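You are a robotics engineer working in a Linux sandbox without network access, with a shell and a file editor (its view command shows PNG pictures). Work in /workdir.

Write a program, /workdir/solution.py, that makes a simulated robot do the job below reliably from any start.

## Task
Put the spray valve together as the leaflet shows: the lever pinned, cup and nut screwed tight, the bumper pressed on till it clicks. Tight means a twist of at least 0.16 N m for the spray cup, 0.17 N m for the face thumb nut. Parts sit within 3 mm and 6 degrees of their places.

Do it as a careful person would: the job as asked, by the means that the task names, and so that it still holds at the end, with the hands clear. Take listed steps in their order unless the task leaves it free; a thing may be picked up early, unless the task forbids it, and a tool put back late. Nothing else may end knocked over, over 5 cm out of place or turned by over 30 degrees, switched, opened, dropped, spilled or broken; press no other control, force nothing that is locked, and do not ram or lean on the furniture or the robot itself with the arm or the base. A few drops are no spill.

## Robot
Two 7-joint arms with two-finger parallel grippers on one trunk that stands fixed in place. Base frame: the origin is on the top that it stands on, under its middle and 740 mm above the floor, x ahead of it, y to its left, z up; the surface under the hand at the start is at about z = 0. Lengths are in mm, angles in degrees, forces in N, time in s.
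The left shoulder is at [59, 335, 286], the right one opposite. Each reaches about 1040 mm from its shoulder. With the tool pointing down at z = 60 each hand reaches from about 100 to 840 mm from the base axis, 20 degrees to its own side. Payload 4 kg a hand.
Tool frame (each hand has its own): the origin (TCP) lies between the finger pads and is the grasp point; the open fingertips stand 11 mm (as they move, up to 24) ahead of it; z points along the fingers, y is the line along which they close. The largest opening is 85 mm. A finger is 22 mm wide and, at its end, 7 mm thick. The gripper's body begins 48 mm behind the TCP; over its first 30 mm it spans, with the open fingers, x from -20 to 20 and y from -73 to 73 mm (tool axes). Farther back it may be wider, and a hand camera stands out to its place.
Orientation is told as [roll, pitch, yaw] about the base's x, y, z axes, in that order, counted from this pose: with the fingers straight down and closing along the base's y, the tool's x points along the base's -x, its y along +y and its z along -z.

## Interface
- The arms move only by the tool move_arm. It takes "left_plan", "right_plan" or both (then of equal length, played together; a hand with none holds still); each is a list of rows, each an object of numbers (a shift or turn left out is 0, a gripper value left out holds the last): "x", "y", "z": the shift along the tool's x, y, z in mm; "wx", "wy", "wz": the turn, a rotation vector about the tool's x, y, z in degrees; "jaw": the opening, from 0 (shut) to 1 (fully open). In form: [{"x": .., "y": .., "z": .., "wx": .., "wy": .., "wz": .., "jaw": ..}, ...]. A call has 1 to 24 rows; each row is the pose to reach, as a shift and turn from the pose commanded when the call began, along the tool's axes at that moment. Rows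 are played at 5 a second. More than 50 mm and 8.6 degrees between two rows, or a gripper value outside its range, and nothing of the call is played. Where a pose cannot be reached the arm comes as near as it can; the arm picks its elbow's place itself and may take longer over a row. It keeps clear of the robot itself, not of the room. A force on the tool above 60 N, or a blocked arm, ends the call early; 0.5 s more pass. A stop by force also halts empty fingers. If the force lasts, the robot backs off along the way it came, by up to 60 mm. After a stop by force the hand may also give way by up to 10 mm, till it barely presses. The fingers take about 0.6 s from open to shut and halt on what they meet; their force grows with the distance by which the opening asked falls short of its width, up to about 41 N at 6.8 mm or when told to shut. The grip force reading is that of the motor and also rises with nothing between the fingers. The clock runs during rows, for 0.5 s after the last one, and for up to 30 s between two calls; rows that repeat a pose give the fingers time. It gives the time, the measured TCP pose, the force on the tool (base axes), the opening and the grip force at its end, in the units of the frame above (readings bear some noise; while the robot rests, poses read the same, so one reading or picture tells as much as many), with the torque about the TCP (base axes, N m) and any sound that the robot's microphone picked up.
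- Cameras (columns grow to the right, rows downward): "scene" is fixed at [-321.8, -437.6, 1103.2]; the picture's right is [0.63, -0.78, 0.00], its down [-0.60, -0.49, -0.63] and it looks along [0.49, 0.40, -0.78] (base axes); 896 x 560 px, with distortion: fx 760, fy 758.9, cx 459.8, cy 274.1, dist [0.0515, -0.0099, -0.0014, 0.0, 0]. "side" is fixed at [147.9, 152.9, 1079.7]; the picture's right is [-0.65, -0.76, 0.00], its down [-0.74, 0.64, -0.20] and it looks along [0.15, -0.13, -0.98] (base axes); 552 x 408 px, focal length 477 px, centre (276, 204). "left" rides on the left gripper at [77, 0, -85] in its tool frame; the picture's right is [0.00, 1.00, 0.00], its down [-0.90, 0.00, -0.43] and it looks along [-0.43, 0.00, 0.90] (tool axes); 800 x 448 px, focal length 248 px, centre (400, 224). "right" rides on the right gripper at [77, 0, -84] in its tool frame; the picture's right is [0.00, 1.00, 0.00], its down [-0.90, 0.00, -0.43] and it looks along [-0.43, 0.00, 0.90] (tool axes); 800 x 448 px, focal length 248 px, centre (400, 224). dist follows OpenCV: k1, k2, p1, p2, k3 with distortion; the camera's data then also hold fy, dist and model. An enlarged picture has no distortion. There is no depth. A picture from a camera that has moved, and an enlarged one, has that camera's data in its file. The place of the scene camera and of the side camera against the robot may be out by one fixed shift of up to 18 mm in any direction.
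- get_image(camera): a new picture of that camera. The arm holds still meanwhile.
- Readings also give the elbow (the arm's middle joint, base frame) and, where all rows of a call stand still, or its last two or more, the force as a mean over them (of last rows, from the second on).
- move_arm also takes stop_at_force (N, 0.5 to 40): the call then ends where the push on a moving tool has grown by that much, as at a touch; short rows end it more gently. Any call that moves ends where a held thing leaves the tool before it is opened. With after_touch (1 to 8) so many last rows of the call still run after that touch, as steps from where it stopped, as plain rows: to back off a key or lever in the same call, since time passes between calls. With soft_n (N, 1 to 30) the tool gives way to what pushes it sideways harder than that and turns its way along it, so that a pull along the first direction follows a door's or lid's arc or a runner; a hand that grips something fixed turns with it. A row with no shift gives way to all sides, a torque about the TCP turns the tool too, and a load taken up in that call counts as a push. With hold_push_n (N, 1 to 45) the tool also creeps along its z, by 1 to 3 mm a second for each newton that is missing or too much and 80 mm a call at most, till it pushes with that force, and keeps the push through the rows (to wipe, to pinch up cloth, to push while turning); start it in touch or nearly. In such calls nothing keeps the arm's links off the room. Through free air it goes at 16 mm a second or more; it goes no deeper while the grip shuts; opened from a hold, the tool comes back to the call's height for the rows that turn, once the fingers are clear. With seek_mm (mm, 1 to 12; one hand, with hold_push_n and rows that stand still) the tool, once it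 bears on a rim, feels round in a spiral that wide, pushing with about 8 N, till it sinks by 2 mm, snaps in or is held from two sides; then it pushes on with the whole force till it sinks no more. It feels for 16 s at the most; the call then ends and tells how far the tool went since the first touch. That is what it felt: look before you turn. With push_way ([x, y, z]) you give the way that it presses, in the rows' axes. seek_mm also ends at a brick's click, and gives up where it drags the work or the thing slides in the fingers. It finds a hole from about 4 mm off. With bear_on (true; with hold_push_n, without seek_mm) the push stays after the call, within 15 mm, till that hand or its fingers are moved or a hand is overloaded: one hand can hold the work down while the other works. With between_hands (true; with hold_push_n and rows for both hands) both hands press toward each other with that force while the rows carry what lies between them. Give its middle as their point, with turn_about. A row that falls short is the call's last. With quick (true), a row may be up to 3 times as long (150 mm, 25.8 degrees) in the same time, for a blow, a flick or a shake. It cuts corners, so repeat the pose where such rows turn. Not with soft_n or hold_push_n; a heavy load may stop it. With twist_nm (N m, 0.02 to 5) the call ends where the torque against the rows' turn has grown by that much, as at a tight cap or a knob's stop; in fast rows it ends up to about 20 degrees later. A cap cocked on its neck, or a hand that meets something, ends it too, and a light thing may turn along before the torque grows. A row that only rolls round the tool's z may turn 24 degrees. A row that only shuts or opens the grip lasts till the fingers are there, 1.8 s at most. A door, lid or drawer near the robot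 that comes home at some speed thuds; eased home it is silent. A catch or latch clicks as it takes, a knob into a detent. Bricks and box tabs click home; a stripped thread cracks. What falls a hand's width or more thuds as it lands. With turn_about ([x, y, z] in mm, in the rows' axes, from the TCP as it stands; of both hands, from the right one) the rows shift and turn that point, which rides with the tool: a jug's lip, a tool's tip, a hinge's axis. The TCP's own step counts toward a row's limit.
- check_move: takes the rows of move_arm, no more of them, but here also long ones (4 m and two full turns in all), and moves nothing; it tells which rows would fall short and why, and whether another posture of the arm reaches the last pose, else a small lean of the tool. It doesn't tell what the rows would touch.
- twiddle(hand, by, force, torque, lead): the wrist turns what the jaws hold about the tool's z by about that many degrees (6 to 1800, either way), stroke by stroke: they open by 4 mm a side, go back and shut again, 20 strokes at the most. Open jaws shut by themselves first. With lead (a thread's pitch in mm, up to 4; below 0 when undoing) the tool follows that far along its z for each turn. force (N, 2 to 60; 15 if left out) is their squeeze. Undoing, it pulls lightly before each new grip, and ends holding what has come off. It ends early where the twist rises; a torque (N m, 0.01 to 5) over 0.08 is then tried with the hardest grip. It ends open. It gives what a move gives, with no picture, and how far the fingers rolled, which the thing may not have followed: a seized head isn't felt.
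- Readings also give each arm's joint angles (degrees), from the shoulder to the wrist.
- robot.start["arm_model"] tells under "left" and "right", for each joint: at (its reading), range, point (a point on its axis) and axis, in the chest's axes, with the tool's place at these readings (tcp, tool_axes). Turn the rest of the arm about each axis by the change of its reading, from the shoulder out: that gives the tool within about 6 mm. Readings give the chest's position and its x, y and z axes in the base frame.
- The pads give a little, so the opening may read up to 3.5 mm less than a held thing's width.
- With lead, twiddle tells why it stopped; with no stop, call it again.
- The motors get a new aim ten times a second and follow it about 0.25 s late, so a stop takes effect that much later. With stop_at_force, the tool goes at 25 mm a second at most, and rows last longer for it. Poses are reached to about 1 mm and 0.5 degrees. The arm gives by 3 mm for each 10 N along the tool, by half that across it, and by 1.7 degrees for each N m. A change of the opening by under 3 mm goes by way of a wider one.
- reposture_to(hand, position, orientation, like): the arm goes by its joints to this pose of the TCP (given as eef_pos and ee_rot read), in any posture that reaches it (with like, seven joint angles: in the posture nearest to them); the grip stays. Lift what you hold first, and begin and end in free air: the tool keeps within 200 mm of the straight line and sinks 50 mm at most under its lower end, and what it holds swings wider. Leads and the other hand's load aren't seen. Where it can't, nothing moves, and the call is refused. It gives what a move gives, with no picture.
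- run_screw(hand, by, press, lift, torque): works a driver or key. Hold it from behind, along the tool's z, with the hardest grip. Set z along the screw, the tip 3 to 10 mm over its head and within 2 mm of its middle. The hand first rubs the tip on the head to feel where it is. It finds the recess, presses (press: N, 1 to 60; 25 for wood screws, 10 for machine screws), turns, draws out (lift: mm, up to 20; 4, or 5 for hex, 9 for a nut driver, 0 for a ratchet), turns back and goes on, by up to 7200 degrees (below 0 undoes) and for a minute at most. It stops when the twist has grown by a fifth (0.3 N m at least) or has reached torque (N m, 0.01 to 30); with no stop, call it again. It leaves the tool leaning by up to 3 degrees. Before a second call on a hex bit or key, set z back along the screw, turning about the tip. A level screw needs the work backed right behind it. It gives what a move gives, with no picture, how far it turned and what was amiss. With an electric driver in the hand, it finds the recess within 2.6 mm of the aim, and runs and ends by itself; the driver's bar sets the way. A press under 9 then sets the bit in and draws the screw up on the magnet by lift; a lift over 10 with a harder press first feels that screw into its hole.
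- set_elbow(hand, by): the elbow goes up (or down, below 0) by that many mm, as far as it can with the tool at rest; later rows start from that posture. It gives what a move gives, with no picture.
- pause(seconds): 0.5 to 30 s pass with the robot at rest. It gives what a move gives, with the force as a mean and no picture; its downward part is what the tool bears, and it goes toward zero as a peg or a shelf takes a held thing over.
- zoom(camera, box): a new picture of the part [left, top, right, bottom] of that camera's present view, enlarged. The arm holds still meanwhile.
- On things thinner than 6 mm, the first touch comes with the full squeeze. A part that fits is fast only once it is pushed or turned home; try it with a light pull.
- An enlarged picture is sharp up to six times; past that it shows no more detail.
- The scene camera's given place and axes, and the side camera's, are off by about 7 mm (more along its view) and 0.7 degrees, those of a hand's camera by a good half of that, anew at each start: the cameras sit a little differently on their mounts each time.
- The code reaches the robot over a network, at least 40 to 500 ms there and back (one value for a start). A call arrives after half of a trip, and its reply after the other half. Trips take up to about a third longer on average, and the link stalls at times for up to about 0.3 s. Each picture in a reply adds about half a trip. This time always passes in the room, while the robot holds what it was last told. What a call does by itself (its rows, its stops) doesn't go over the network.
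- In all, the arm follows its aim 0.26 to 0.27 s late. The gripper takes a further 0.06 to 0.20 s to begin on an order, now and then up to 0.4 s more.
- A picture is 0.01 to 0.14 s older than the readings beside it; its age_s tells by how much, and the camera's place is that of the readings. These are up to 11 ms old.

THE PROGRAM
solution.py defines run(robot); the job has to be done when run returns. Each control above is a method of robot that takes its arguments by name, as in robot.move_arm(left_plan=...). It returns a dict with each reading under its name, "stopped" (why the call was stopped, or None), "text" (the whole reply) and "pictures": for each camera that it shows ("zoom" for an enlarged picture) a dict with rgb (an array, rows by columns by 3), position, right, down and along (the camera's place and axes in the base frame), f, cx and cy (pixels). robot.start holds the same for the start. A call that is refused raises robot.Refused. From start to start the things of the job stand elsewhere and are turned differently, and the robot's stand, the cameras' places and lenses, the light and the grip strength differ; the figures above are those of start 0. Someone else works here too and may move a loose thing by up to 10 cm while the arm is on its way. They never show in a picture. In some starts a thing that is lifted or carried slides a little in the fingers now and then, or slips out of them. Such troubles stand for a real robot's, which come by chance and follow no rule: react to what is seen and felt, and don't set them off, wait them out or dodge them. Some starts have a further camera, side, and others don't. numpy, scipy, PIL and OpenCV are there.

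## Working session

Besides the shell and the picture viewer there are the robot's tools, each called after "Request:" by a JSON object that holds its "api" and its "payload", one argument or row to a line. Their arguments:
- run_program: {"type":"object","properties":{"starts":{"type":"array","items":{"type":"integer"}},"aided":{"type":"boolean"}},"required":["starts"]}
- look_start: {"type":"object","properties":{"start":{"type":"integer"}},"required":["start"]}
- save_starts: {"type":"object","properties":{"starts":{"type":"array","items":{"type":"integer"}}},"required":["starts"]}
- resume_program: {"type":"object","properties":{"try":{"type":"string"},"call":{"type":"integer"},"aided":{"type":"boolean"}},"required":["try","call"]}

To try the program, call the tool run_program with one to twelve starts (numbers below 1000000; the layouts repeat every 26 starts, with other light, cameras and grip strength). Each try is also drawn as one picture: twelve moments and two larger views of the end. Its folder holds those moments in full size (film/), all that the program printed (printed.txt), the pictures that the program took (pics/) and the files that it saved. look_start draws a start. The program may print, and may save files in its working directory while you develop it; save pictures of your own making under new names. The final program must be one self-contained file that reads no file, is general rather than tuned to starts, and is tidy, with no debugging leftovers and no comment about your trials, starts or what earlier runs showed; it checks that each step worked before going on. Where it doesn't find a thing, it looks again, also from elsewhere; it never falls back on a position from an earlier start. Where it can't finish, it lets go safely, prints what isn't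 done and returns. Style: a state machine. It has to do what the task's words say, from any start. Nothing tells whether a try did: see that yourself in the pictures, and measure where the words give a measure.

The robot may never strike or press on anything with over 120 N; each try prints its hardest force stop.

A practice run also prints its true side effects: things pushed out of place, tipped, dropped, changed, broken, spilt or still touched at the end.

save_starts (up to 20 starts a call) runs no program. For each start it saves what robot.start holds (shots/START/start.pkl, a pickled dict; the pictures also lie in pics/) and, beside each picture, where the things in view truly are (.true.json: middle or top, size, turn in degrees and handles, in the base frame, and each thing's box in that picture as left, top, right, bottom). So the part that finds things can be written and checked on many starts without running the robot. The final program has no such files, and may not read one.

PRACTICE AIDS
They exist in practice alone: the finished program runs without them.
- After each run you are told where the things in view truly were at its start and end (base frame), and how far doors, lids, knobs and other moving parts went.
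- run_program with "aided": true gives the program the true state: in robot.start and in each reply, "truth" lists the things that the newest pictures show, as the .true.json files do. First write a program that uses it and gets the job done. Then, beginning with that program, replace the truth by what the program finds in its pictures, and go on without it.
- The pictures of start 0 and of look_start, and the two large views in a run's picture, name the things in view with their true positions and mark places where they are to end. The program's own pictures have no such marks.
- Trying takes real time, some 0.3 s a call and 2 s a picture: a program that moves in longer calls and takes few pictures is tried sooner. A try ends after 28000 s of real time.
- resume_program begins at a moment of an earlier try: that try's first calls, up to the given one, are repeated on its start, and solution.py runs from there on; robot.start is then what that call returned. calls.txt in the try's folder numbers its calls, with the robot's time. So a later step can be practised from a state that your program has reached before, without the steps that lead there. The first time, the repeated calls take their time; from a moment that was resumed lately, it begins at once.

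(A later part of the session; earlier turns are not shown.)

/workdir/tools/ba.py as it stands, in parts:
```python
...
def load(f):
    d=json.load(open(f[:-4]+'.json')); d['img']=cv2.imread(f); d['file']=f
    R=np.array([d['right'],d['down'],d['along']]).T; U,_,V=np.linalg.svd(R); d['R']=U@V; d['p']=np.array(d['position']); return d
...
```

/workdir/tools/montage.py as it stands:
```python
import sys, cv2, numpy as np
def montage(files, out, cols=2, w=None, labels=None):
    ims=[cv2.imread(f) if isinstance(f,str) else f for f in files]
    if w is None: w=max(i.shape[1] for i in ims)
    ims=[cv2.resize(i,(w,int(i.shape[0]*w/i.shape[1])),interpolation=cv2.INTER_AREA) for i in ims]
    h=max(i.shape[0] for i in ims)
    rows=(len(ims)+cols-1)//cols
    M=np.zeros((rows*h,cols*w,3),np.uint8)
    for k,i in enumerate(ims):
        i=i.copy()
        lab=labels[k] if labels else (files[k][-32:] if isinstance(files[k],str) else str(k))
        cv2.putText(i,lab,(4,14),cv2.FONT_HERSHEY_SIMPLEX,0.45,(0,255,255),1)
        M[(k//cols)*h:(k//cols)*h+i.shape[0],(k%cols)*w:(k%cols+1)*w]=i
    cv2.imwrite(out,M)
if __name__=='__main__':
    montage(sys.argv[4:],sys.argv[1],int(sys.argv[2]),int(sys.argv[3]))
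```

View /workdir/start0/pics/000_scene.png

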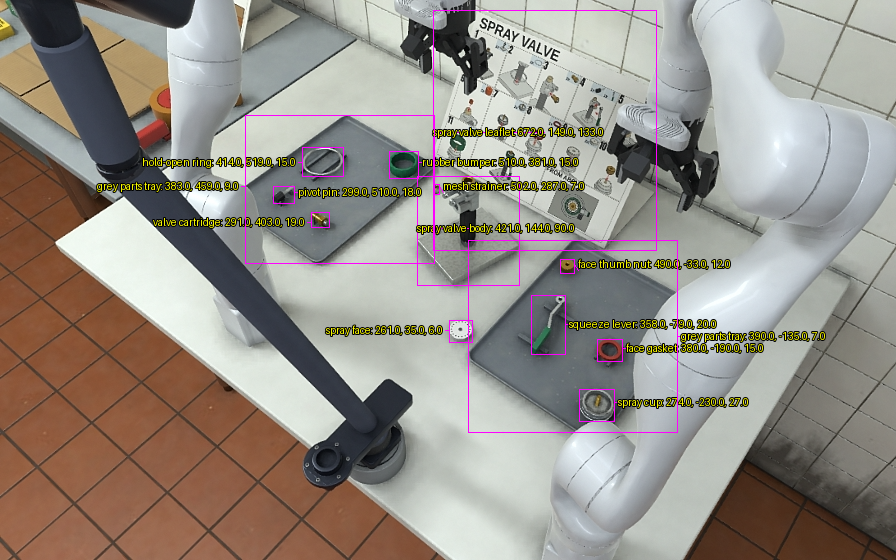

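```bash
cd /workdir; for r in 001 003 004 005 006 007; do echo $r; ls runs/${r}_start0/pics | grep png | tr '\n' ' '; echo; done; cat shots/0/pics/000_scene.true.json | head -80
```

```text
001
000_left.png 000_right.png 000_scene.png 000_side.png 001_zoom.png 002_zoom.png 003_zoom.png 004_zoom.png 005_zoom.png 006_zoom.png 007_zoom.png 008_zoom.png 
003
000_left.png 000_right.png 000_scene.png 000_side.png 003_left.png 005_left.png 006_zoom.png 007_zoom.png 008_zoom.png 009_zoom.png 010_zoom.png 011_zoom.png 012_zoom.png 013_zoom.png 014_zoom.png 015_zoom.png 
004
000_left.png 000_right.png 000_scene.png 000_side.png 003_left.png 004_zoom.png 005_zoom.png 008_left.png 009_zoom.png 010_zoom.png 012_left.png 013_zoom.png 014_zoom.png 018_left.png 019_zoom.png 020_zoom.png 022_left.png 023_zoom.png 024_zoom.png 028_left.png 029_zoom.png 030_zoom.png 032_left.png 033_zoom.png 034_zoom.png 038_left.png 039_zoom.png 040_zoom.png 042_left.png 043_zoom.png 044_zoom.png 047_left.png 048_zoom.png 049_zoom.png 052_left.png 053_zoom.png 054_zoom.png 
005
000_left.png 000_right.png 000_scene.png 000_side.png 003_zoom.png 005_zoom.png 010_zoom.png 013_zoom.png 017_zoom.png 020_zoom.png 024_zoom.png 027_zoom.png 032_zoom.png 038_zoom.png 040_zoom.png 045_zoom.png 047_zoom.png 052_zoom.png 054_zoom.png 059_zoom.png 062_zoom.png 066_zoom.png 069_zoom.png 073_zoom.png 076_zoom.png 086_scene.png 
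006
000_left.png 000_right.png 000_scene.png 000_side.png 059_scene.png 
007
000_left.png 000_right.png 000_scene.png 000_side.png 004_left.png 005_zoom.png 009_left.png 010_zoom.png 013_left.png 014_zoom.png 018_left.png 019_zoom.png 023_left.png 024_zoom.png 028_left.png 029_zoom.png 032_left.png 033_zoom.png 037_left.png 038_zoom.png 041_left.png 042_zoom.png 046_left.png 047_zoom.png 051_left.png 052_zoom.png 057_right.png 058_zoom.png 061_right.png 062_zoom.png 066_right.png 067_zoom.png 071_right.png 072_zoom.png 075_right.png 076_zoom.png 080_right.png 081_zoom.png 084_right.png 085_zoom.png 089_right.png 090_zoom.png 093_right.png 094_zoom.png 098_right.png 099_zoom.png 102_right.png 103_zoom.png 
{"time_s": 0.0, "things": [{"name": "spray valve body", "centre": [421.0, 144.0, 90.0], "size": [150.0, 120.0, 180.0], "yaw": 163.0, "tilt": 0, "foot_top_z": [0.0, 180.0], "box": [417, 176, 519, 285]}, {"name": "hold-open ring", "centre": [414.0, 519.0, 15.0], "size": [84.0, 84.0, 5.0], "yaw": -91.0, "tilt": 0, "foot_top_z": [12.0, 17.0], "box": [302, 147, 343, 176]}, {"name": "valve cartridge", "centre": [291.0, 403.0, 19.0], "size": [21.0, 21.0, 36.0], "yaw": -1.0, "tilt": 90, "foot_top_z": [8.0, 30.0], "box": [311, 212, 329, 227]}, {"name": "squeeze lever", "centre": [358.0, -79.0, 20.0], "size": [35.0, 16.0, 121.0], "yaw": -90.0, "tilt": 90, "foot_top_z": [12.0, 28.0], "box": [531, 295, 565, 354]}, {"name": "pivot pin", "centre": [299.0, 510.0, 18.0], "size": [16.0, 16.0, 48.0], "yaw": -91.0, "tilt": 90, "foot_top_z": [10.0, 26.0], "box": [273, 186, 294, 203]}, {"name": "mesh strainer", "centre": [502.0, 287.0, 7.0], "size": [13.0, 13.0, 14.0], "yaw": 71.0, "tilt": 0, "foot_top_z": [0.0, 14.0], "box": [433, 184, 439, 194]}, {"name": "flow restrictor", "centre": [541.0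, 225.0, 5.0], "size": [13.0, 13.0, 10.0], "yaw": 80.0, "tilt": 0, "foot_top_z": [0.0, 10.0]}, {"name": "face gasket", "centre": [380.0, -190.0, 15.0], "size": [40.0, 40.0, 6.0], "yaw": -90.0, "tilt": 0, "foot_top_z": [12.0, 18.0], "box": [597, 339, 622, 361]}, {"name": "spray face", "centre": [261.0, 35.0, 6.0], "size": [40.0, 40.0, 11.0], "yaw": -53.0, "tilt": 0, "foot_top_z": [0.0, 11.0], "box": [449, 320, 472, 342]}, {"name": "spray cup", "centre": [274.0, -230.0, 27.0], "size": [54.0, 54.0, 46.0], "yaw": -7.0, "tilt": 0, "foot_top_z": [4.0, 50.0], "box": [579, 389, 614, 421]}, {"name": "face thumb nut", "centre": [490.0, -33.0, 12.0], "size": [25.0, 25.0, 16.0], "yaw": -107.0, "tilt": 0, "foot_top_z": [4.0, 20.0], "box": [560, 259, 574, 273]}, {"name": "rubber bumper", "centre": [510.0, 381.0, 15.0], "size": [59.0, 59.0, 22.0], "yaw": -46.0, "tilt": 0, "foot_top_z": [4.0, 26.0], "box": [389, 151, 418, 178]}, {"name": "spray valve leaflet", "centre": [672.0, 149.0, 133.0], "size": [420.0, 193.0, 265.0], "yaw": -90.0, "tilt": 0, "foot_top_z": [0.0, 265.0], "box": [433, 10, 656, 250]}, {"name": "grey parts tray", "centre": [390.0, -135.0, 7.0], "size": [260.0, 340.0, 14.0], "yaw": -90.0, "tilt": 0, "foot_top_z": [0.0, 14.0], "box": [468, 240, 677, 432]}, {"name": "grey parts tray", "centre": [383.0, 459.0, 9.0], "size": [260.0, 340.0, 18.0], "yaw": -91.0, "tilt": 0, "foot_top_z": [0.0, 18.0], "box": [245, 115, 434, 263]}]}
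```

```bash
cd /workdir; python tools/montage.py tmp/m.png 3 640 runs/003_start0/pics/00[6-9]_zoom.png runs/003_start0/pics/01[0-5]_zoom.png;  python tools/montage.py tmp/m2.png 4 480 runs/005_start0/pics/*_zoom.png
```

```text
(no output)
```

View /workdir/tmp/m.png

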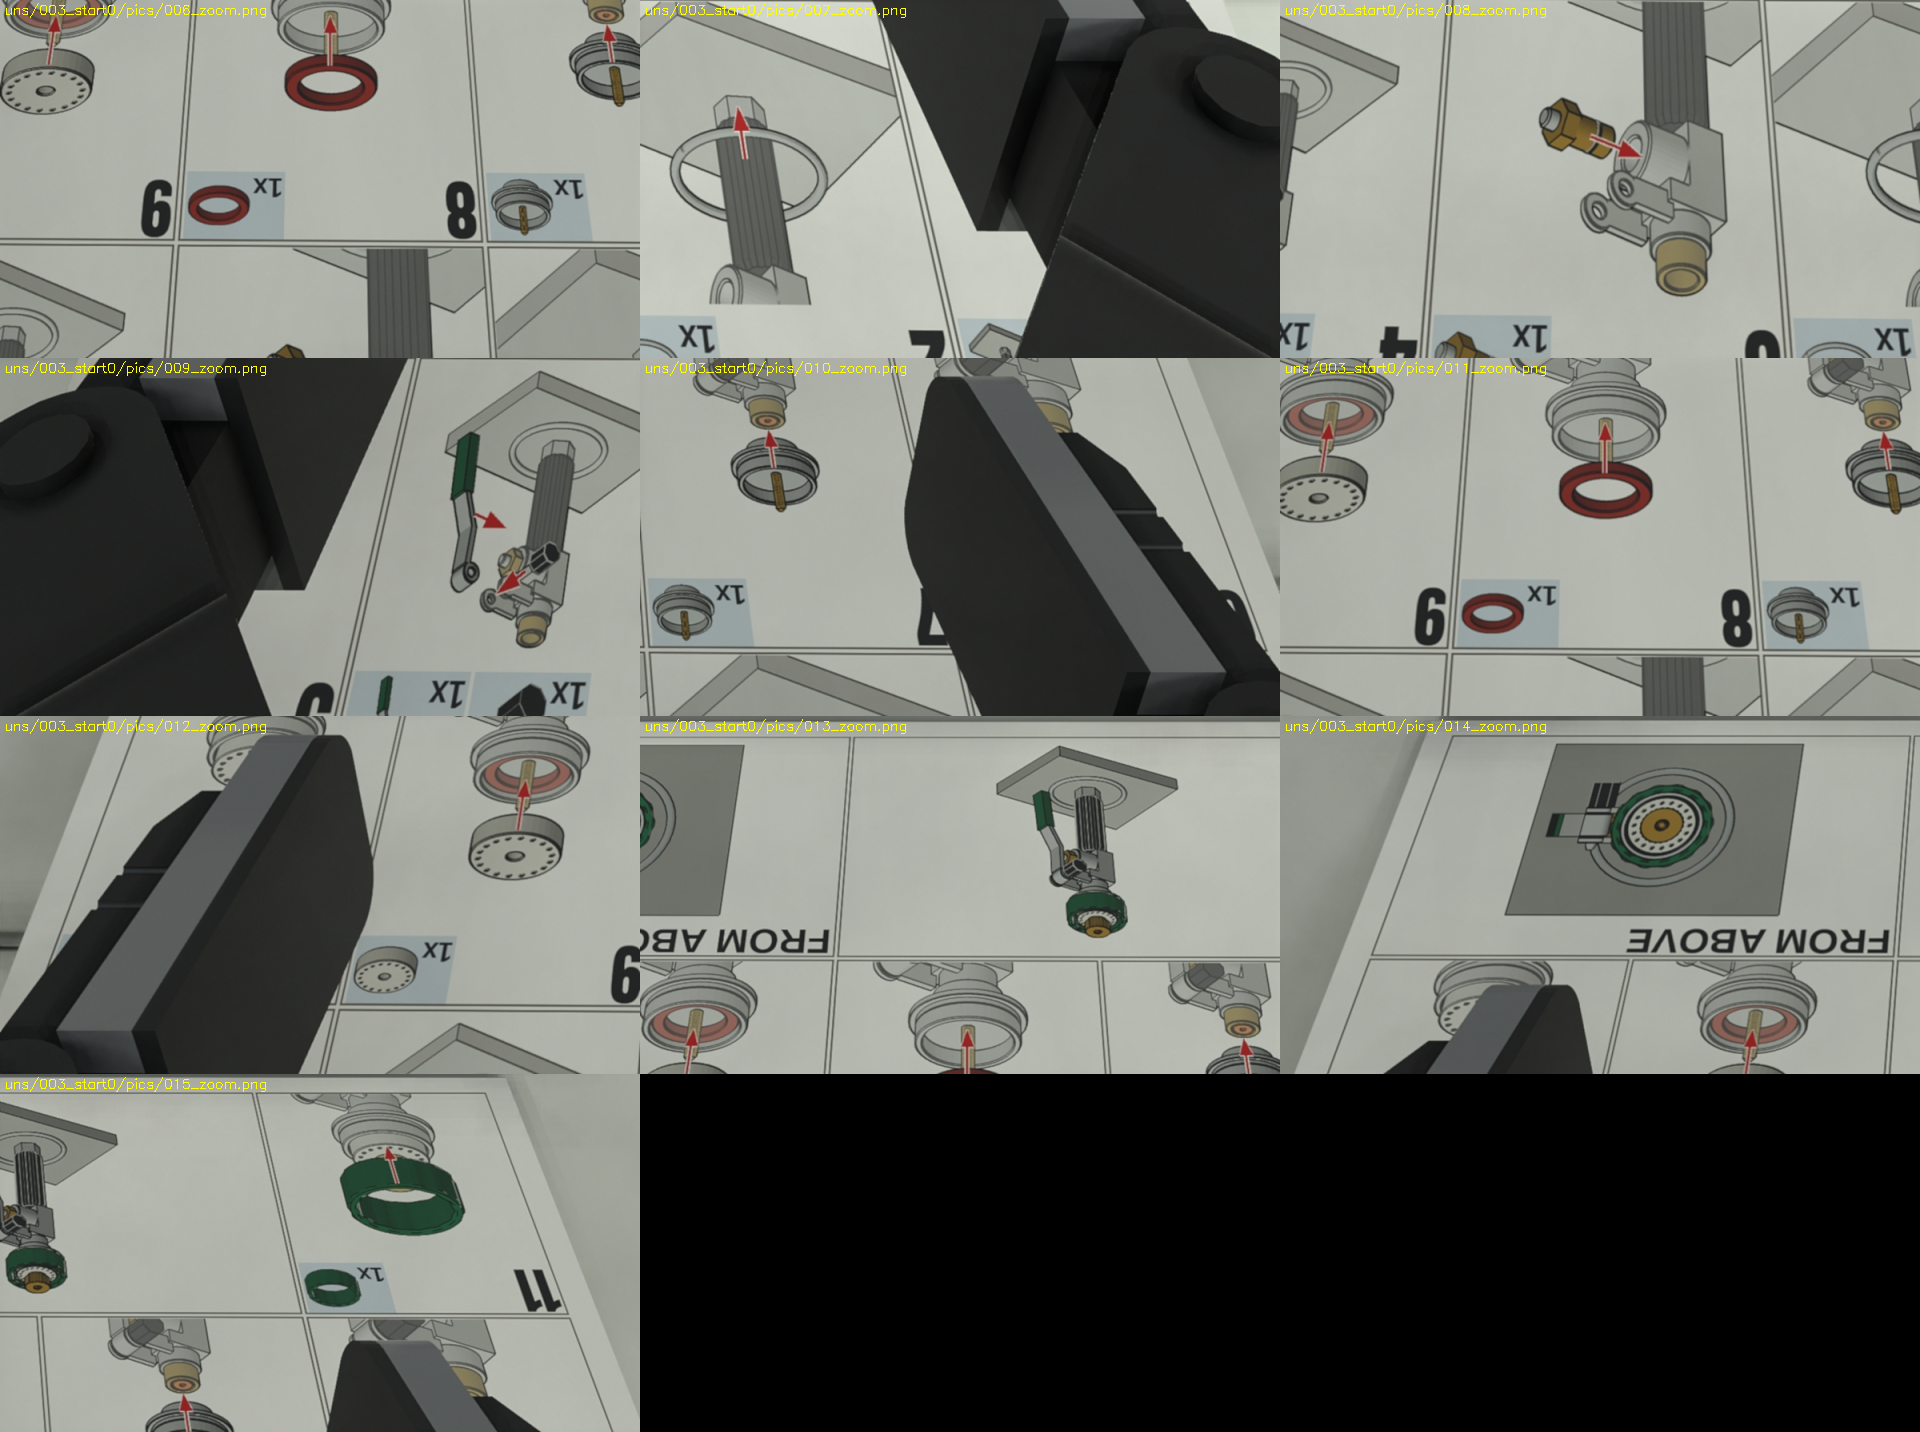

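View /workdir/tmp/m2.png

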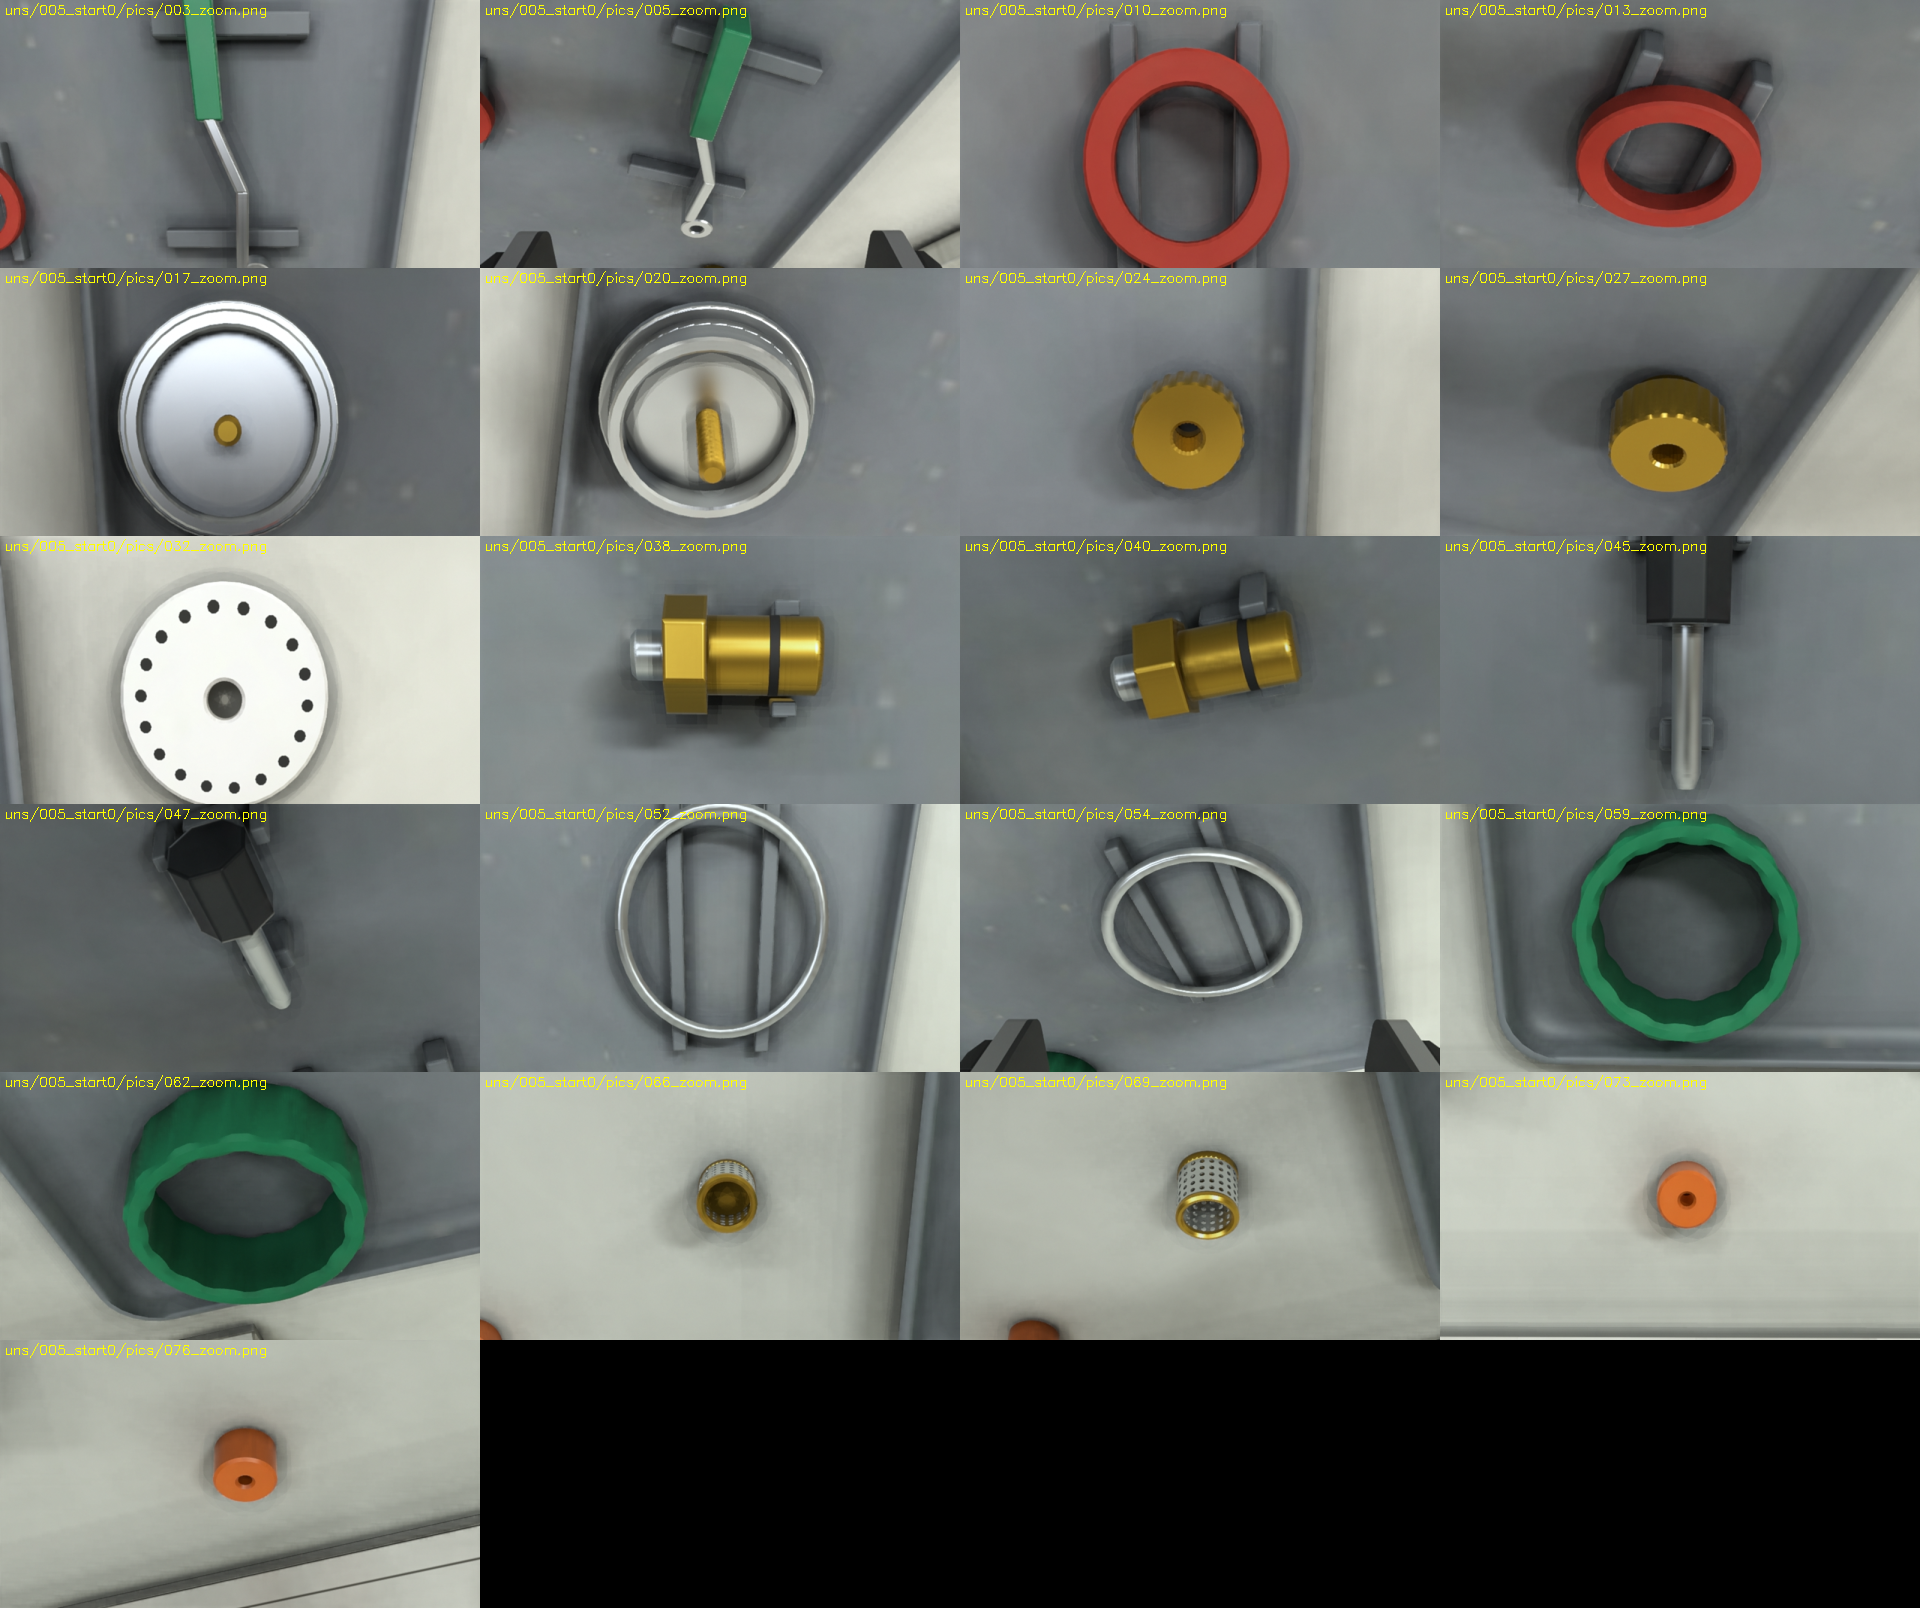

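```bash
cd /workdir; python tools/montage.py tmp/m.png 4 480 $(ls runs/004_start0/pics/*_zoom.png | head -16)
```

```text
(no output)
```

View /workdir/tmp/m.png

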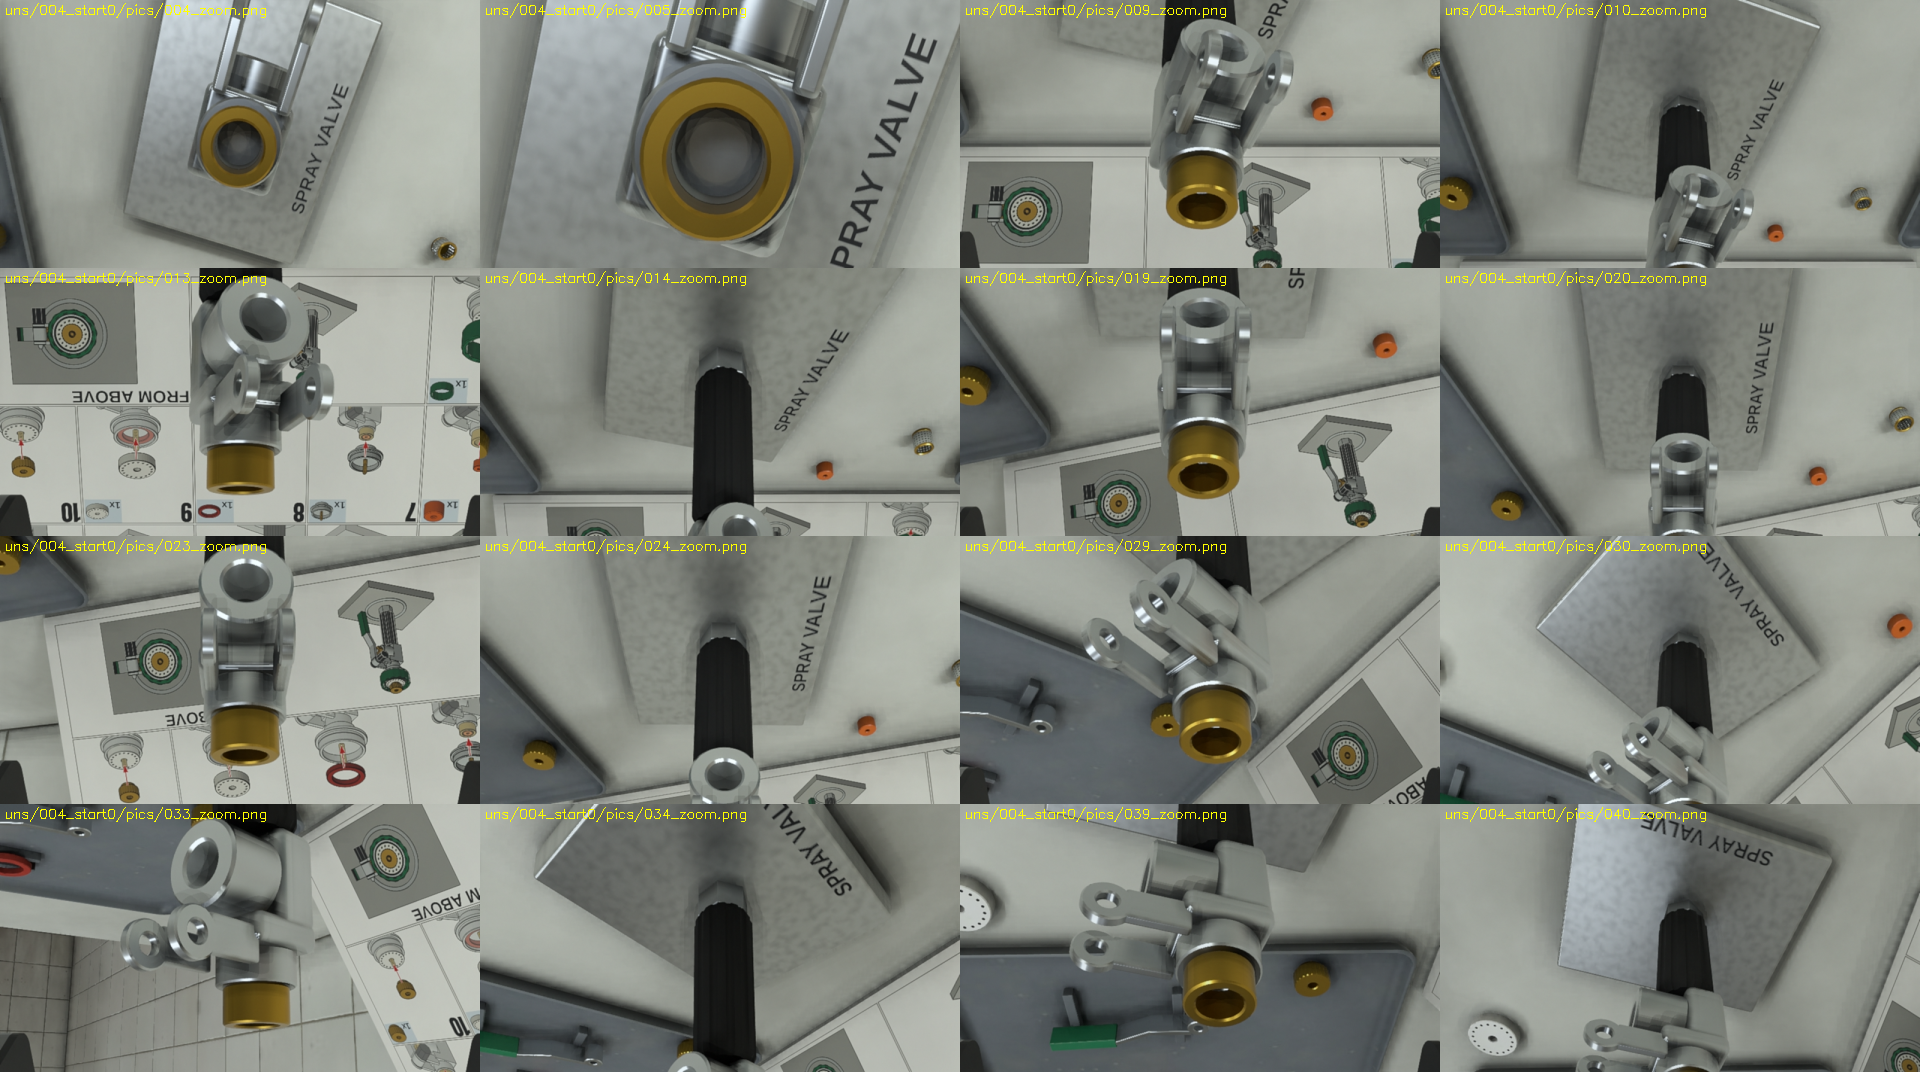

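```bash
cd /workdir; python - <<'E'
import json,glob
for s in range(13):
    T={}
    for f in glob.glob(f'shots/{s}/pics/*.true.json'):
        for t in json.load(open(f))['things']:
            k=t['name']
            if 'tray' in k: k='tray'+('L' if t['size'][2]>15 else 'R')
            T[k]=t
    print(s,' '.join('%s(%d,%d%s)'%(k.split()[-1][:5],t['centre'][0],t['centre'][1],',%d'%t['yaw'] if k.split()[-1] in('body','trayL','trayR','leaflet') else '') for k,t in sorted(T.items(),key=lambda kv:kv[0].split()[-1])))
E
python - <<'E'
import pickle
d=pickle.load(open('/workdir/shots/0/start.pkl','rb'))
print(d.keys()); print(d['arm_model'])
E
```

```text
0 body(421,144,163) bumpe(510,381) cartr(291,403) cup(274,-230) face(261,35) gaske(380,-190) leafl(672,149,-90) lever(358,-79) nut(490,-33) pin(299,510) restr(541,225) ring(414,519) strai(502,287) trayL(383,459,-91) trayR(390,-135,-90)
1 body(236,-71,107) bumpe(420,-52) cartr(217,141) cup(460,-189) face(196,-229) gaske(330,-440) leafl(625,-90,-90) lever(308,-329) nut(476,-498) pin(227,248) restr(215,309) ring(341,254) strai(295,397) trayL(309,195,-92) trayR(340,-385,-90)
2 body(215,94,-95) bumpe(363,159) cartr(199,298) cup(230,-68) face(379,20) gaske(280,-290) leafl(573,47,-90) lever(258,-179) nut(373,-346) pin(206,405) restr(363,256) ring(320,415) strai(-5,287) trayL(290,355,-90) trayR(290,-235,-90)
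3 body(396,88,-174) bumpe(397,248) cartr(272,387) cup(473,-186) face(256,-173) gaske(380,-240) leafl(672,120,-90) lever(358,-129) nut(492,-26) pin(292,492) restr(260,215) ring(406,488) strai(287,139) trayL(369,432,-97) trayR(390,-185,-90)
4 body(308,110,-66) bumpe(443,118) cartr(212,357) cup(155,-60) face(279,-339) gaske(331,-240) leafl(625,110,-90) lever(308,-129) nut(426,-1) pin(222,464) restr(170,123) ring(337,470) strai(167,433) trayL(305,411,-92) trayR(341,-185,-90)
5 body(321,-44,142) bumpe(407,260) cartr(283,221) cup(168,-311) face(519,11) gaske(380,-390) leafl(675,-40,-90) lever(358,-279) nut(252,-180) pin(269,328) restr(537,307) ring(379,359) strai(360,107) trayL(361,295,-79) trayR(390,-335,-90)
6 body(249,106,-146) bumpe(418,183) cartr(235,337) cup(195,-270) face(451,14) gaske(333,-274) leafl(625,110,-90) lever(286,-172) nut(261,-45) pin(244,445) restr(174,292) ring(358,453) strai(531,400) trayL(327,393,-91) trayR(330,-218,-77)
7 body(163,-68,-123) bumpe(436,-54) cartr(238,150) cup(483,-407) face(426,-172) gaske(330,-390) leafl(625,-40,-90) lever(308,-279) nut(251,-448) pin(236,258) restr(379,216) ring(349,277) strai(257,202) trayR(340,-335,-90)
8 body(495,14,-95) bumpe(302,-4) cartr(299,198) cup(291,-170) face(526,-184) gaske(379,-416) leafl(675,-40,-90) lever(358,-306) nut(352,-100) pin(306,305) restr(522,298) ring(420,315) strai(196,165) trayL(390,255,-90) trayR(389,-362,-91)
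9 body(282,35,-48) bumpe(524,386) cartr(299,248) cup(478,-345) face(469,-44) gaske(380,-340) leafl(675,10,-90) lever(358,-229) nut(464,83) pin(306,355) restr(408,446) ring(420,365) strai(503,27) trayL(390,305,-90) trayR(390,-285,-90)
10 body(397,96,-173) bumpe(438,318) cartr(214,336) cup(247,-212) face(310,-359) gaske(330,-240) leafl(604,192,-91) lever(307,-129) nut(144,116) pin(219,444) restr(190,191) ring(333,455) strai(218,282) trayL(304,395,-89) trayR(340,-185,-90)
11 body(309,59,101) bumpe(502,79) cartr(299,298) cup(208,-95) face(532,-235) gaske(384,-272) leafl(675,60,-90) lever(361,-161) nut(456,-142) pin(306,405) restr(108,220) ring(420,415) strai(291,237) trayL(390,355,-90) trayR(394,-217,-90)
12 body(468,110,-107) bumpe(358,284) cartr(277,462) cup(241,-243) face(300,67) gaske(380,-190) leafl(675,160,-90) lever(357,-79) nut(514,-132) pin(298,567) restr(258,226) ring(412,562) strai(299,154) trayR(390,-135,-90)
dict_keys(['stopped', 'text', 'time_s', 'left_eef_pos', 'left_ee_rot', 'left_contact_force', 'left_torque', 'left_gripper_width', 'left_grasp_force', 'left_joint angles', 'left_elbow', 'right_eef_pos', 'right_ee_rot', 'right_contact_force', 'right_torque', 'right_gripper_width', 'right_grasp_force', 'right_joint angles', 'right_elbow', 'chest position', 'chest axes', 'pictures', 'arm_model'])
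{'left': {'at': [-15.31, 22.65, -40.24, 83.11, 14.66, 79.55, 154.58], 'range': [[-175.0, 175.0], [-126.0, 126.0], [-175.0, 175.0], [2.0, 145.0], [-175.0, 175.0], [-117.0, 117.0], [-175.0, 175.0]], 'point': [[60.0, 330.0, -128.3], [58.6, 335.2, 0.0], [135.0, 362.7, 194.2], [210.8, 378.4, 389.9], [393.6, 284.8, 353.7], [487.6, 240.0, 334.6], [487.6, 239.8, 167.1]], 'axis': [[0.0, 0.0, -1.0], [-0.264, 0.9645, 0.0], [0.3715, 0.1017, 0.9229], [0.3735, 0.8936, -0.2488], [0.8884, -0.4218, -0.1812], [0.4289, 0.9034, 0.0], [0.0002, -0.0001, -1.0]], 'slides': [False, False, False, False, False, False, False], 'tcp': [487.6, 239.8, 25.1], 'tool_axes': [[-1.0, -0.0005, -0.0002], [-0.0005, 1.0, -0.0001], [0.0002, -0.0001, -1.0]]}, 'right': {'at': [-14.67, 18.31, -52.31, 83.96, 14.46, 84.76, 142.49], 'range': [[-175.0, 175.0], [-126.0, 126.0], [-175.0, 175.0], [2.0, 145.0], [-175.0, 175.0], [-117.0, 117.0], [-175.0, 175.0]], 'point': [[60.0, -330.0, -128.3], [58.6, -335.2, 0.0], [121.0, -358.1, 199.8], [181.3, -369.9, 401.1], [342.2, -238.4, 383.6], [425.8, -174.0, 374.0], [425.7, -173.9, 206.5]], 'axis': [[0.0, 0.0, 1.0], [0.2533, 0.9674, 0.0], [-0.304, 0.0796, -0.9494], [-0.5719, 0.7817, 0.2487], [-0.7897, -0.6067, 0.0912], [-0.6093, 0.793, 0.0001], [-0.0001, -0.0002, 1.0]], 'slides': [False, False, False, False, False, False, False], 'tcp': [425.7, -173.8, 64.5], 'tool_axes': [[-1.0, -0.0004, -0.0001], [-0.0004, 1.0, 0.0002], [0.0001, 0.0002, -1.0]]}}
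```

```bash
mkdir -p /workdir/src /workdir/exp; cd /workdir
cat > src/a_geometry.py <<'E'
import numpy as np
import cv2
from scipy import ndimage, optimize, sparse
from scipy.spatial.transform import Rotation


# ---------------------------------------------------------------- geometry
# A pose is a 4 x 4 matrix. Lengths are in mm, angles in degrees.

X, Y, Z = np.eye(3)
DOWN = np.diag([-1.0, 1.0, -1.0, 1.0])


def unit(v):
    v = np.asarray(v, float)
    return v / np.maximum(np.linalg.norm(v, axis=-1, keepdims=True), 1e-12)


def norm(v):
    return float(np.linalg.norm(v))


def wrap(angle):
    return (angle + 180.0) % 360.0 - 180.0


def heading(angle):
    return np.array([np.cos(np.radians(angle)), np.sin(np.radians(angle)), 0.0])


def bearing(v):
    return float(np.degrees(np.arctan2(v[1], v[0])))


def angle_between(a, b):
    return float(np.degrees(np.arccos(np.clip(unit(a) @ unit(b), -1.0, 1.0))))


def pose(rotation, position):
    T = np.eye(4)
    T[:3, :3], T[:3, 3] = rotation, position
    return T


def shift(x=0.0, y=0.0, z=0.0):
    return pose(np.eye(3), [x, y, z])


def turn(axis, angle=1.0):
    """Turn about an axis; with no angle the axis is a rotation vector."""
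    return pose(cv2.Rodrigues(np.radians(np.asarray(axis, float) * angle))[0], 0.0)


def turn_vector(T):
    return np.degrees(Rotation.from_matrix(T[:3, :3]).as_rotvec())


def swing(a, b):
    """The least turn that takes direction a to direction b."""
    axis = np.cross(a, b)
    if norm(axis) < 1e-9:
        axis = np.cross(a, X if abs(a[0]) < 0.9 else Y)
    return turn(unit(axis), angle_between(a, b))


def inverse(T):
    return pose(T[:3, :3].T, -T[:3, :3].T @ T[:3, 3])


def carry(T, points):
    return np.asarray(points, float) @ T[:3, :3].T + T[:3, 3]


def placed(T, position):
    return pose(T[:3, :3], position)


def raised(T, height):
    return shift(z=height) @ T


def apart(A, B):
    """Distance and angle between two poses."""
    return norm(A[:3, 3] - B[:3, 3]), norm(turn_vector(inverse(A) @ B))


def from_reading(position, angles):
    return pose(Rotation.from_euler("xyz", angles, degrees=True).as_matrix(), position) @ DOWN


def to_reading(T):
    angles = Rotation.from_matrix((T @ DOWN)[:3, :3]).as_euler("xyz", degrees=True)
    return [float(v) for v in T[:3, 3]], [float(v) for v in angles]


def split_turn(A, B):
    """The turn from A to B as a lean of the z axis (rotation vector) and a roll round it."""
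    D = inverse(A) @ B
    lean = swing(Z, D[:3, 2])
    return turn_vector(lean), bearing((inverse(lean) @ D)[:3, 0])


def blend(A, B, step=45.0, turn_step=8.0, roll_near=0.0):
    """Poses from A (left out) to B; of the rolls that lead there, the one nearest roll_near."""
    lean, roll = split_turn(A, B)
    roll += 360.0 * np.round((roll_near - roll) / 360.0)
    count = np.ceil(max(norm(B[:3, 3] - A[:3, 3]) / step, (norm(lean) + abs(roll)) / turn_step, 1.0))
    return [placed(A @ turn(lean, s) @ turn(Z, roll * s), A[:3, 3] + s * (B[:3, 3] - A[:3, 3]))
            for s in np.arange(1, count + 1) / count]
E
cat > src/b_kinematics.py <<'E'


# -------------------------------------------------------------- kinematics

class Linkage:
    """One arm as a ball joint, an elbow and a ball joint: near enough to plan with."""

    def __init__(self, model, chest, side):
        points = np.array(model["point"], float) + chest
        self.shoulder = np.array([points[0, 0], points[0, 1], points[1, 2]])
        self.upper = norm(points[3] - points[1])
        self.fore = norm(points[5] - points[3])
        self.hand = norm(np.array(model["tcp"]) + chest - points[5])
        self.limits = np.array(model["range"], float)
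        self.out = 1.0 if side == "left" else -1.0
        self.signs = np.array([-self.out, 1, self.out, 1, self.out, 1, self.out])

    def forward(self, joints):
        """The tool's pose, the elbow and the wrist."""
        q = np.asarray(joints, float) * self.signs
        A = shift(*self.shoulder) @ turn(Z, q[0]) @ turn(Y, q[1]) @ turn(Z, q[2]) @ shift(z=self.upper)
        B = A @ turn(Y, q[3]) @ shift(z=self.fore)
        T = B @ turn(Z, q[4]) @ turn(Y, q[5]) @ turn(Z, q[6] + 180.0) @ shift(z=self.hand)
        return T, A[:3, 3], B[:3, 3]

    def solve(self, T, swivel):
        """Joints for a tool pose with the elbow swung outward by swivel; None out of reach."""
        reach = T[:3, 3] - self.hand * T[:3, 2] - self.shoulder
        length = norm(reach)
        if not abs(self.upper - self.fore) + 1.0 < length < self.upper + self.fore - 1.0:
            return None
        along = reach / length
        up = turn(along, -self.out * swivel)[:3, :3] @ unit(Z - along * along[2])
        foot = (self.upper ** 2 - self.fore ** 2 + length ** 2) / (2 * length)
        elbow = foot * along + np.sqrt(self.upper ** 2 - foot ** 2) * up
        upper, fore = unit(elbow), unit(reach - elbow)
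        hinge = unit(np.cross(upper, fore))
        A = np.stack([np.cross(hinge, upper), hinge, upper], 1)
        B = np.stack([np.cross(hinge, fore), hinge, fore], 1)
        W = B.T @ T[:3, :3] @ np.diag([-1.0, -1.0, 1.0])
        return wrap(np.array([*self.euler(A), angle_between(upper, fore), *self.euler(W)]) * self.signs)

    @staticmethod
    def euler(R):
        return np.degrees([np.arctan2(R[1, 2], R[0, 2]), np.arccos(np.clip(R[2, 2], -1, 1)),
                           np.arctan2(R[2, 1], -R[2, 0])])

    def margin(self, joints):
        """Degrees to the nearest end of a joint's range."""
        return float(np.min([joints - self.limits[:, 0], self.limits[:, 1] - joints]))

    def posture(self, T):
        """A natural posture for a tool pose, elbow up and a little out, and its margin."""
        best, best_score = (None, -180.0), -np.inf
        for swivel in (15, 0, 30, 45, -15, 60, -30):
            joints = self.solve(T, swivel)
            if joints is None:
                break
            margin = self.margin(joints)
            score = min(margin, 12.0) - 0.05 * abs(swivel - 15)
            if score > best_score:
                best, best_score = (joints, margin), score
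            if margin >= 12.0:
                break
        return best

    def roll_between(self, start, goal):
        """How far the tool rolls round its z while the joints go straight from start to goal."""
        poses = [self.forward(start + s * (goal - start))[0] for s in np.linspace(0, 1, 9)]
        return sum(split_turn(A, B)[1] for A, B in zip(poses, poses[1:]))
E
cat > tmp/t.py <<'E'
import pickle,glob,re
exec(open('src/a_geometry.py').read()+open('src/b_kinematics.py').read())
np.set_printoptions(suppress=True,precision=1,linewidth=200)
for s in range(0,13,2):
    d=pickle.load(open(f'shots/{s}/start.pkl','rb'))
    for h in('left','right'):
        L=Linkage(d['arm_model'][h],np.array(d['chest position']),h)
        q=np.array(d[h+'_joint angles']); T=from_reading(d[h+'_eef_pos'],d[h+'_ee_rot'])
        F,e,w=L.forward(q)
        best=min(range(-60,60),key=lambda sw:norm(L.solve(T,sw)-q))
        print(s,h,T[:3,3],np.array(apart(F,T)),e-d[h+'_elbow'],q,best,L.solve(T,best)-q)
print(L.shoulder,L.upper,L.fore,L.hand)
E
python tmp/t.py; grep -h " q " runs/00[4-7]_start0/printed.txt | sed -E 's/err.*t [0-9.]+ q//' | awk 'NR%3==0' | head -50
```

```text
0 left [487.5 239.8 310.7] [9.2 0. ] [ 6.1 -2.5 -2. ] [-15.3  22.7 -40.2  83.1  14.7  79.5 154.6] 17 [-0.  -1.4  0.5  1.  -1.  -0.   0.4]
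0 right [ 425.6 -173.6  350.4] [11.   0.1] [ 4.3  6.4 -2.1] [-14.7  18.3 -52.3  84.   14.5  84.8 142.5] 18 [-0.7 -1.8  0.   1.2 -1.4 -0.1  0.5]
2 left [387.5 248.3 367. ] [14.5  0.2] [-1.1  9.4 -3.3] [125.2 -29.1  76.9  93.6  28.3  93.  131.6] -12 [-49.   37.3  -5.4  -1.5 -36.1  -7.8  44.1]
2 right [367.9 -78.7 364.2] [4.  0.1] [-0.3  3.8  1.1] [ 27.9  12.2 -14.2  82.5   3.   85.6 137.9] 4 [ 0.3 -0.4  0.1  0.4 -0.1  0.1 -0.1]
4 left [473.8 266.3 345. ] [13.9  0.1] [11.1 -8.8 -2.1] [-32.5  26.5 -65.4  80.9  24.   87.6 148.5] 30 [-1.6 -2.2 -0.4  1.6 -1.9 -0.4  0.7]
4 right [ 361.3 -104.8  368. ] [6.3 0.1] [0.9 5.  1.7] [ 14.6  10.2 -27.   85.1   4.6  85.7 138.5] 6 [ 0.4 -0.8  0.6  0.8 -0.4  0.   0. ]
6 left [476.8 260.6 269.5] [5.3 0. ] [ 6.3 -5.2 -2.3] [ -8.6  19.6 -24.6  91.8   8.5  70.5 162.4] 9 [ 0.8 -0.9  1.   0.6 -0.7 -0.   0.4]
6 right [ 426.9 -170.9  268.8] [10.4  0.1] [ 5.6  4.3 -3. ] [-10.7  20.8 -46.6  95.4  15.9  70.6 140.7] 17 [-0.1 -1.7  0.5  1.2 -1.4 -0.1  0.7]
8 left [444.3 118.1 272.4] [6.9 0.1] [  2.  -11.   -3.5] [  8.1  22.5 -29.7  88.2  11.5  72.4 140.5] 13 [-0.5 -0.9 -0.7  0.9 -0.2 -0.  -0.2]
8 right [ 497.2 -220.1  296.3] [12.2  0.1] [ 9.6  8.5 -2.2] [-22.9  32.4 -62.6  82.3  28.7  82.4 140.4] 34 [-1.3 -1.7 -0.7  1.4 -1.3 -0.2  0.2]
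10 left [427.1 169.9 295.7] [9.1 0.1] [ 5.  -5.  -4.2] [ -6.1  17.8 -39.4  91.9  11.6  74.5 144.8] 13 [ 0.3 -1.5  0.7  1.  -1.1 -0.1  0.6]
10 right [ 428.2 -168.1  350. ] [9.6 0.1] [5.2 5.2 0. ] [-10.1  17.5 -46.4  83.4  12.6  84.4 143.7] 16 [-0.9 -1.5 -0.5  1.2 -0.9 -0.1  0.4]
12 left [426.3 172.4 320. ] [6.4 0.1] [ 4.6 -5.9 -1.6] [  2.4  14.6 -26.9  89.    6.7  78.  150. ] 8 [ 0.3 -0.9  0.5  0.7 -0.5  0.1  0.2]
12 right [ 426.9 -170.8  351.3] [9.9 0. ] [ 4.3  8.9 -0.5] [-10.   17.  -45.5  83.5  12.1  84.5 144.6] 15 [-0.3 -1.6  0.4  1.1 -1.2 -0.1  0.5]
[  59.9 -329.9  285.7] 420.84397346285004 314.4650855023495 309.50014539576557
go left [375.8 145.5 237. ]  [2.1, 5.7, -41.7, 119.9, 24.7, 44.0, 120.7]
go left [377.5 157.3 237. ]  [-43.8, 14.7, -88.0, 122.8, 34.6, 42.9, 132.1]
go left [396.  180.5 237. ]  [-43.1, 58.5, -113.0, 118.8, 59.7, 74.2, 155.9]
go left [428.  184.2 237. ]  [-20.8, 89.3, -140.6, 108.1, 70.5, 117.5, 175.3]
go left [447.2 171.5 237. ]  [-20.9, 89.3, -140.7, 108.5, 70.2, 117.2, 175.4]
go right [358. -79. 260.]  [1.5, 21.2, -52.1, 98.5, 17.8, 69.2, 121.8]
go right [358. -79. 260.]  [9.3, 18.2, -40.6, 98.8, 12.6, 67.5, 127.1]
go right [ 348.6 -201.4   94.9]  [-26.4, 51.3, -85.9, 145.1, 91.1, 59.4, 77.2]
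go right [ 351. -230.  137.]  [-34.1, 54.5, -91.3, 124.4, 58.6, 72.1, 94.5]
go right [490. -33. 260.]  [2.9, 48.2, -70.4, 71.8, 44.3, 88.6, 113.3]
go right [490. -33. 260.]  [2.5, 49.4, -72.5, 70.6, 45.7, 90.0, 113.4]
go right [261.  35. 260.]  [16.1, 35.8, -74.7, 93.2, 35.2, 78.5, 84.2]
go left [368. 403. 129.]  [-60.1, 34.5, -65.7, 123.8, 42.8, 49.8, 147.8]
go left [299. 510. 260.]  [-99.0, 45.0, -107.5, 112.0, 42.3, 86.3, 161.3]
go left [299. 510. 260.]  [-98.4, 42.1, -104.6, 111.6, 40.7, 83.6, 163.3]
go left [382.6 530.4  94.9]  [-94.5, 66.0, -88.2, 125.6, 74.9, 55.4, 170.1]
go left [530. 381. 125.]  [-43.7, 55.3, -70.9, 94.6, 54.8, 71.6, 141.0]
go left [502. 287. 260.]  [-36.3, 42.3, -77.5, 87.7, 41.3, 83.7, 136.9]
go left [502. 287. 260.]  [-36.6, 43.3, -79.4, 88.2, 42.8, 84.2, 135.6]
go left [509.6 236.4  84.9]  [-32.3, 49.6, -64.2, 121.0, 83.7, 40.7, 115.0]
go left [421. 144. 150.]  [-15.7, 46.0, -72.0, 106.0, 48.4, 66.3, 123.0]
go left [400. 300. 200.]  [-27.8, 16.2, -40.1, 113.5, 12.7, 54.5, 161.3]
go left [421. 144. 150.]  [-1.9, 30.9, -41.6, 106.3, 25.4, 52.6, 145.5]
go left [361. 144. 300.]  [5.0, 9.9, -31.5, 99.6, 5.4, 72.0, 99.3]
go left [512. 149. 303.]  [0.2, 11.7, -36.8, 104.6, 33.9, 45.4, 125.4]
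go left [482.  89. 303.]  [20.7, 34.9, -32.0, 65.5, 27.4, 95.7, 40.0]
go left [472. 149. 273.]  [-24.0, 21.9, -80.7, 122.4, 75.4, 53.5, 79.5]
go left [512. 149. 333.]  [-7.6, 34.2, -56.6, 69.0, 28.2, 90.7, 106.4]
go right [512. 149. 303.]  [33.4, 49.6, -62.4, 60.3, 72.0, 87.7, 96.1]
go right [482.  89. 303.]  [55.9, 65.5, -88.0, 1.8, 109.2, 116.5, 87.2]
go right [472. 149. 273.]  [33.0, 54.4, -73.9, 77.3, 90.6, 94.7, 76.5]
go right [512. 149. 333.]  [47.9, 61.0, -93.6, 4.1, 96.1, 115.6, 96.1]
```

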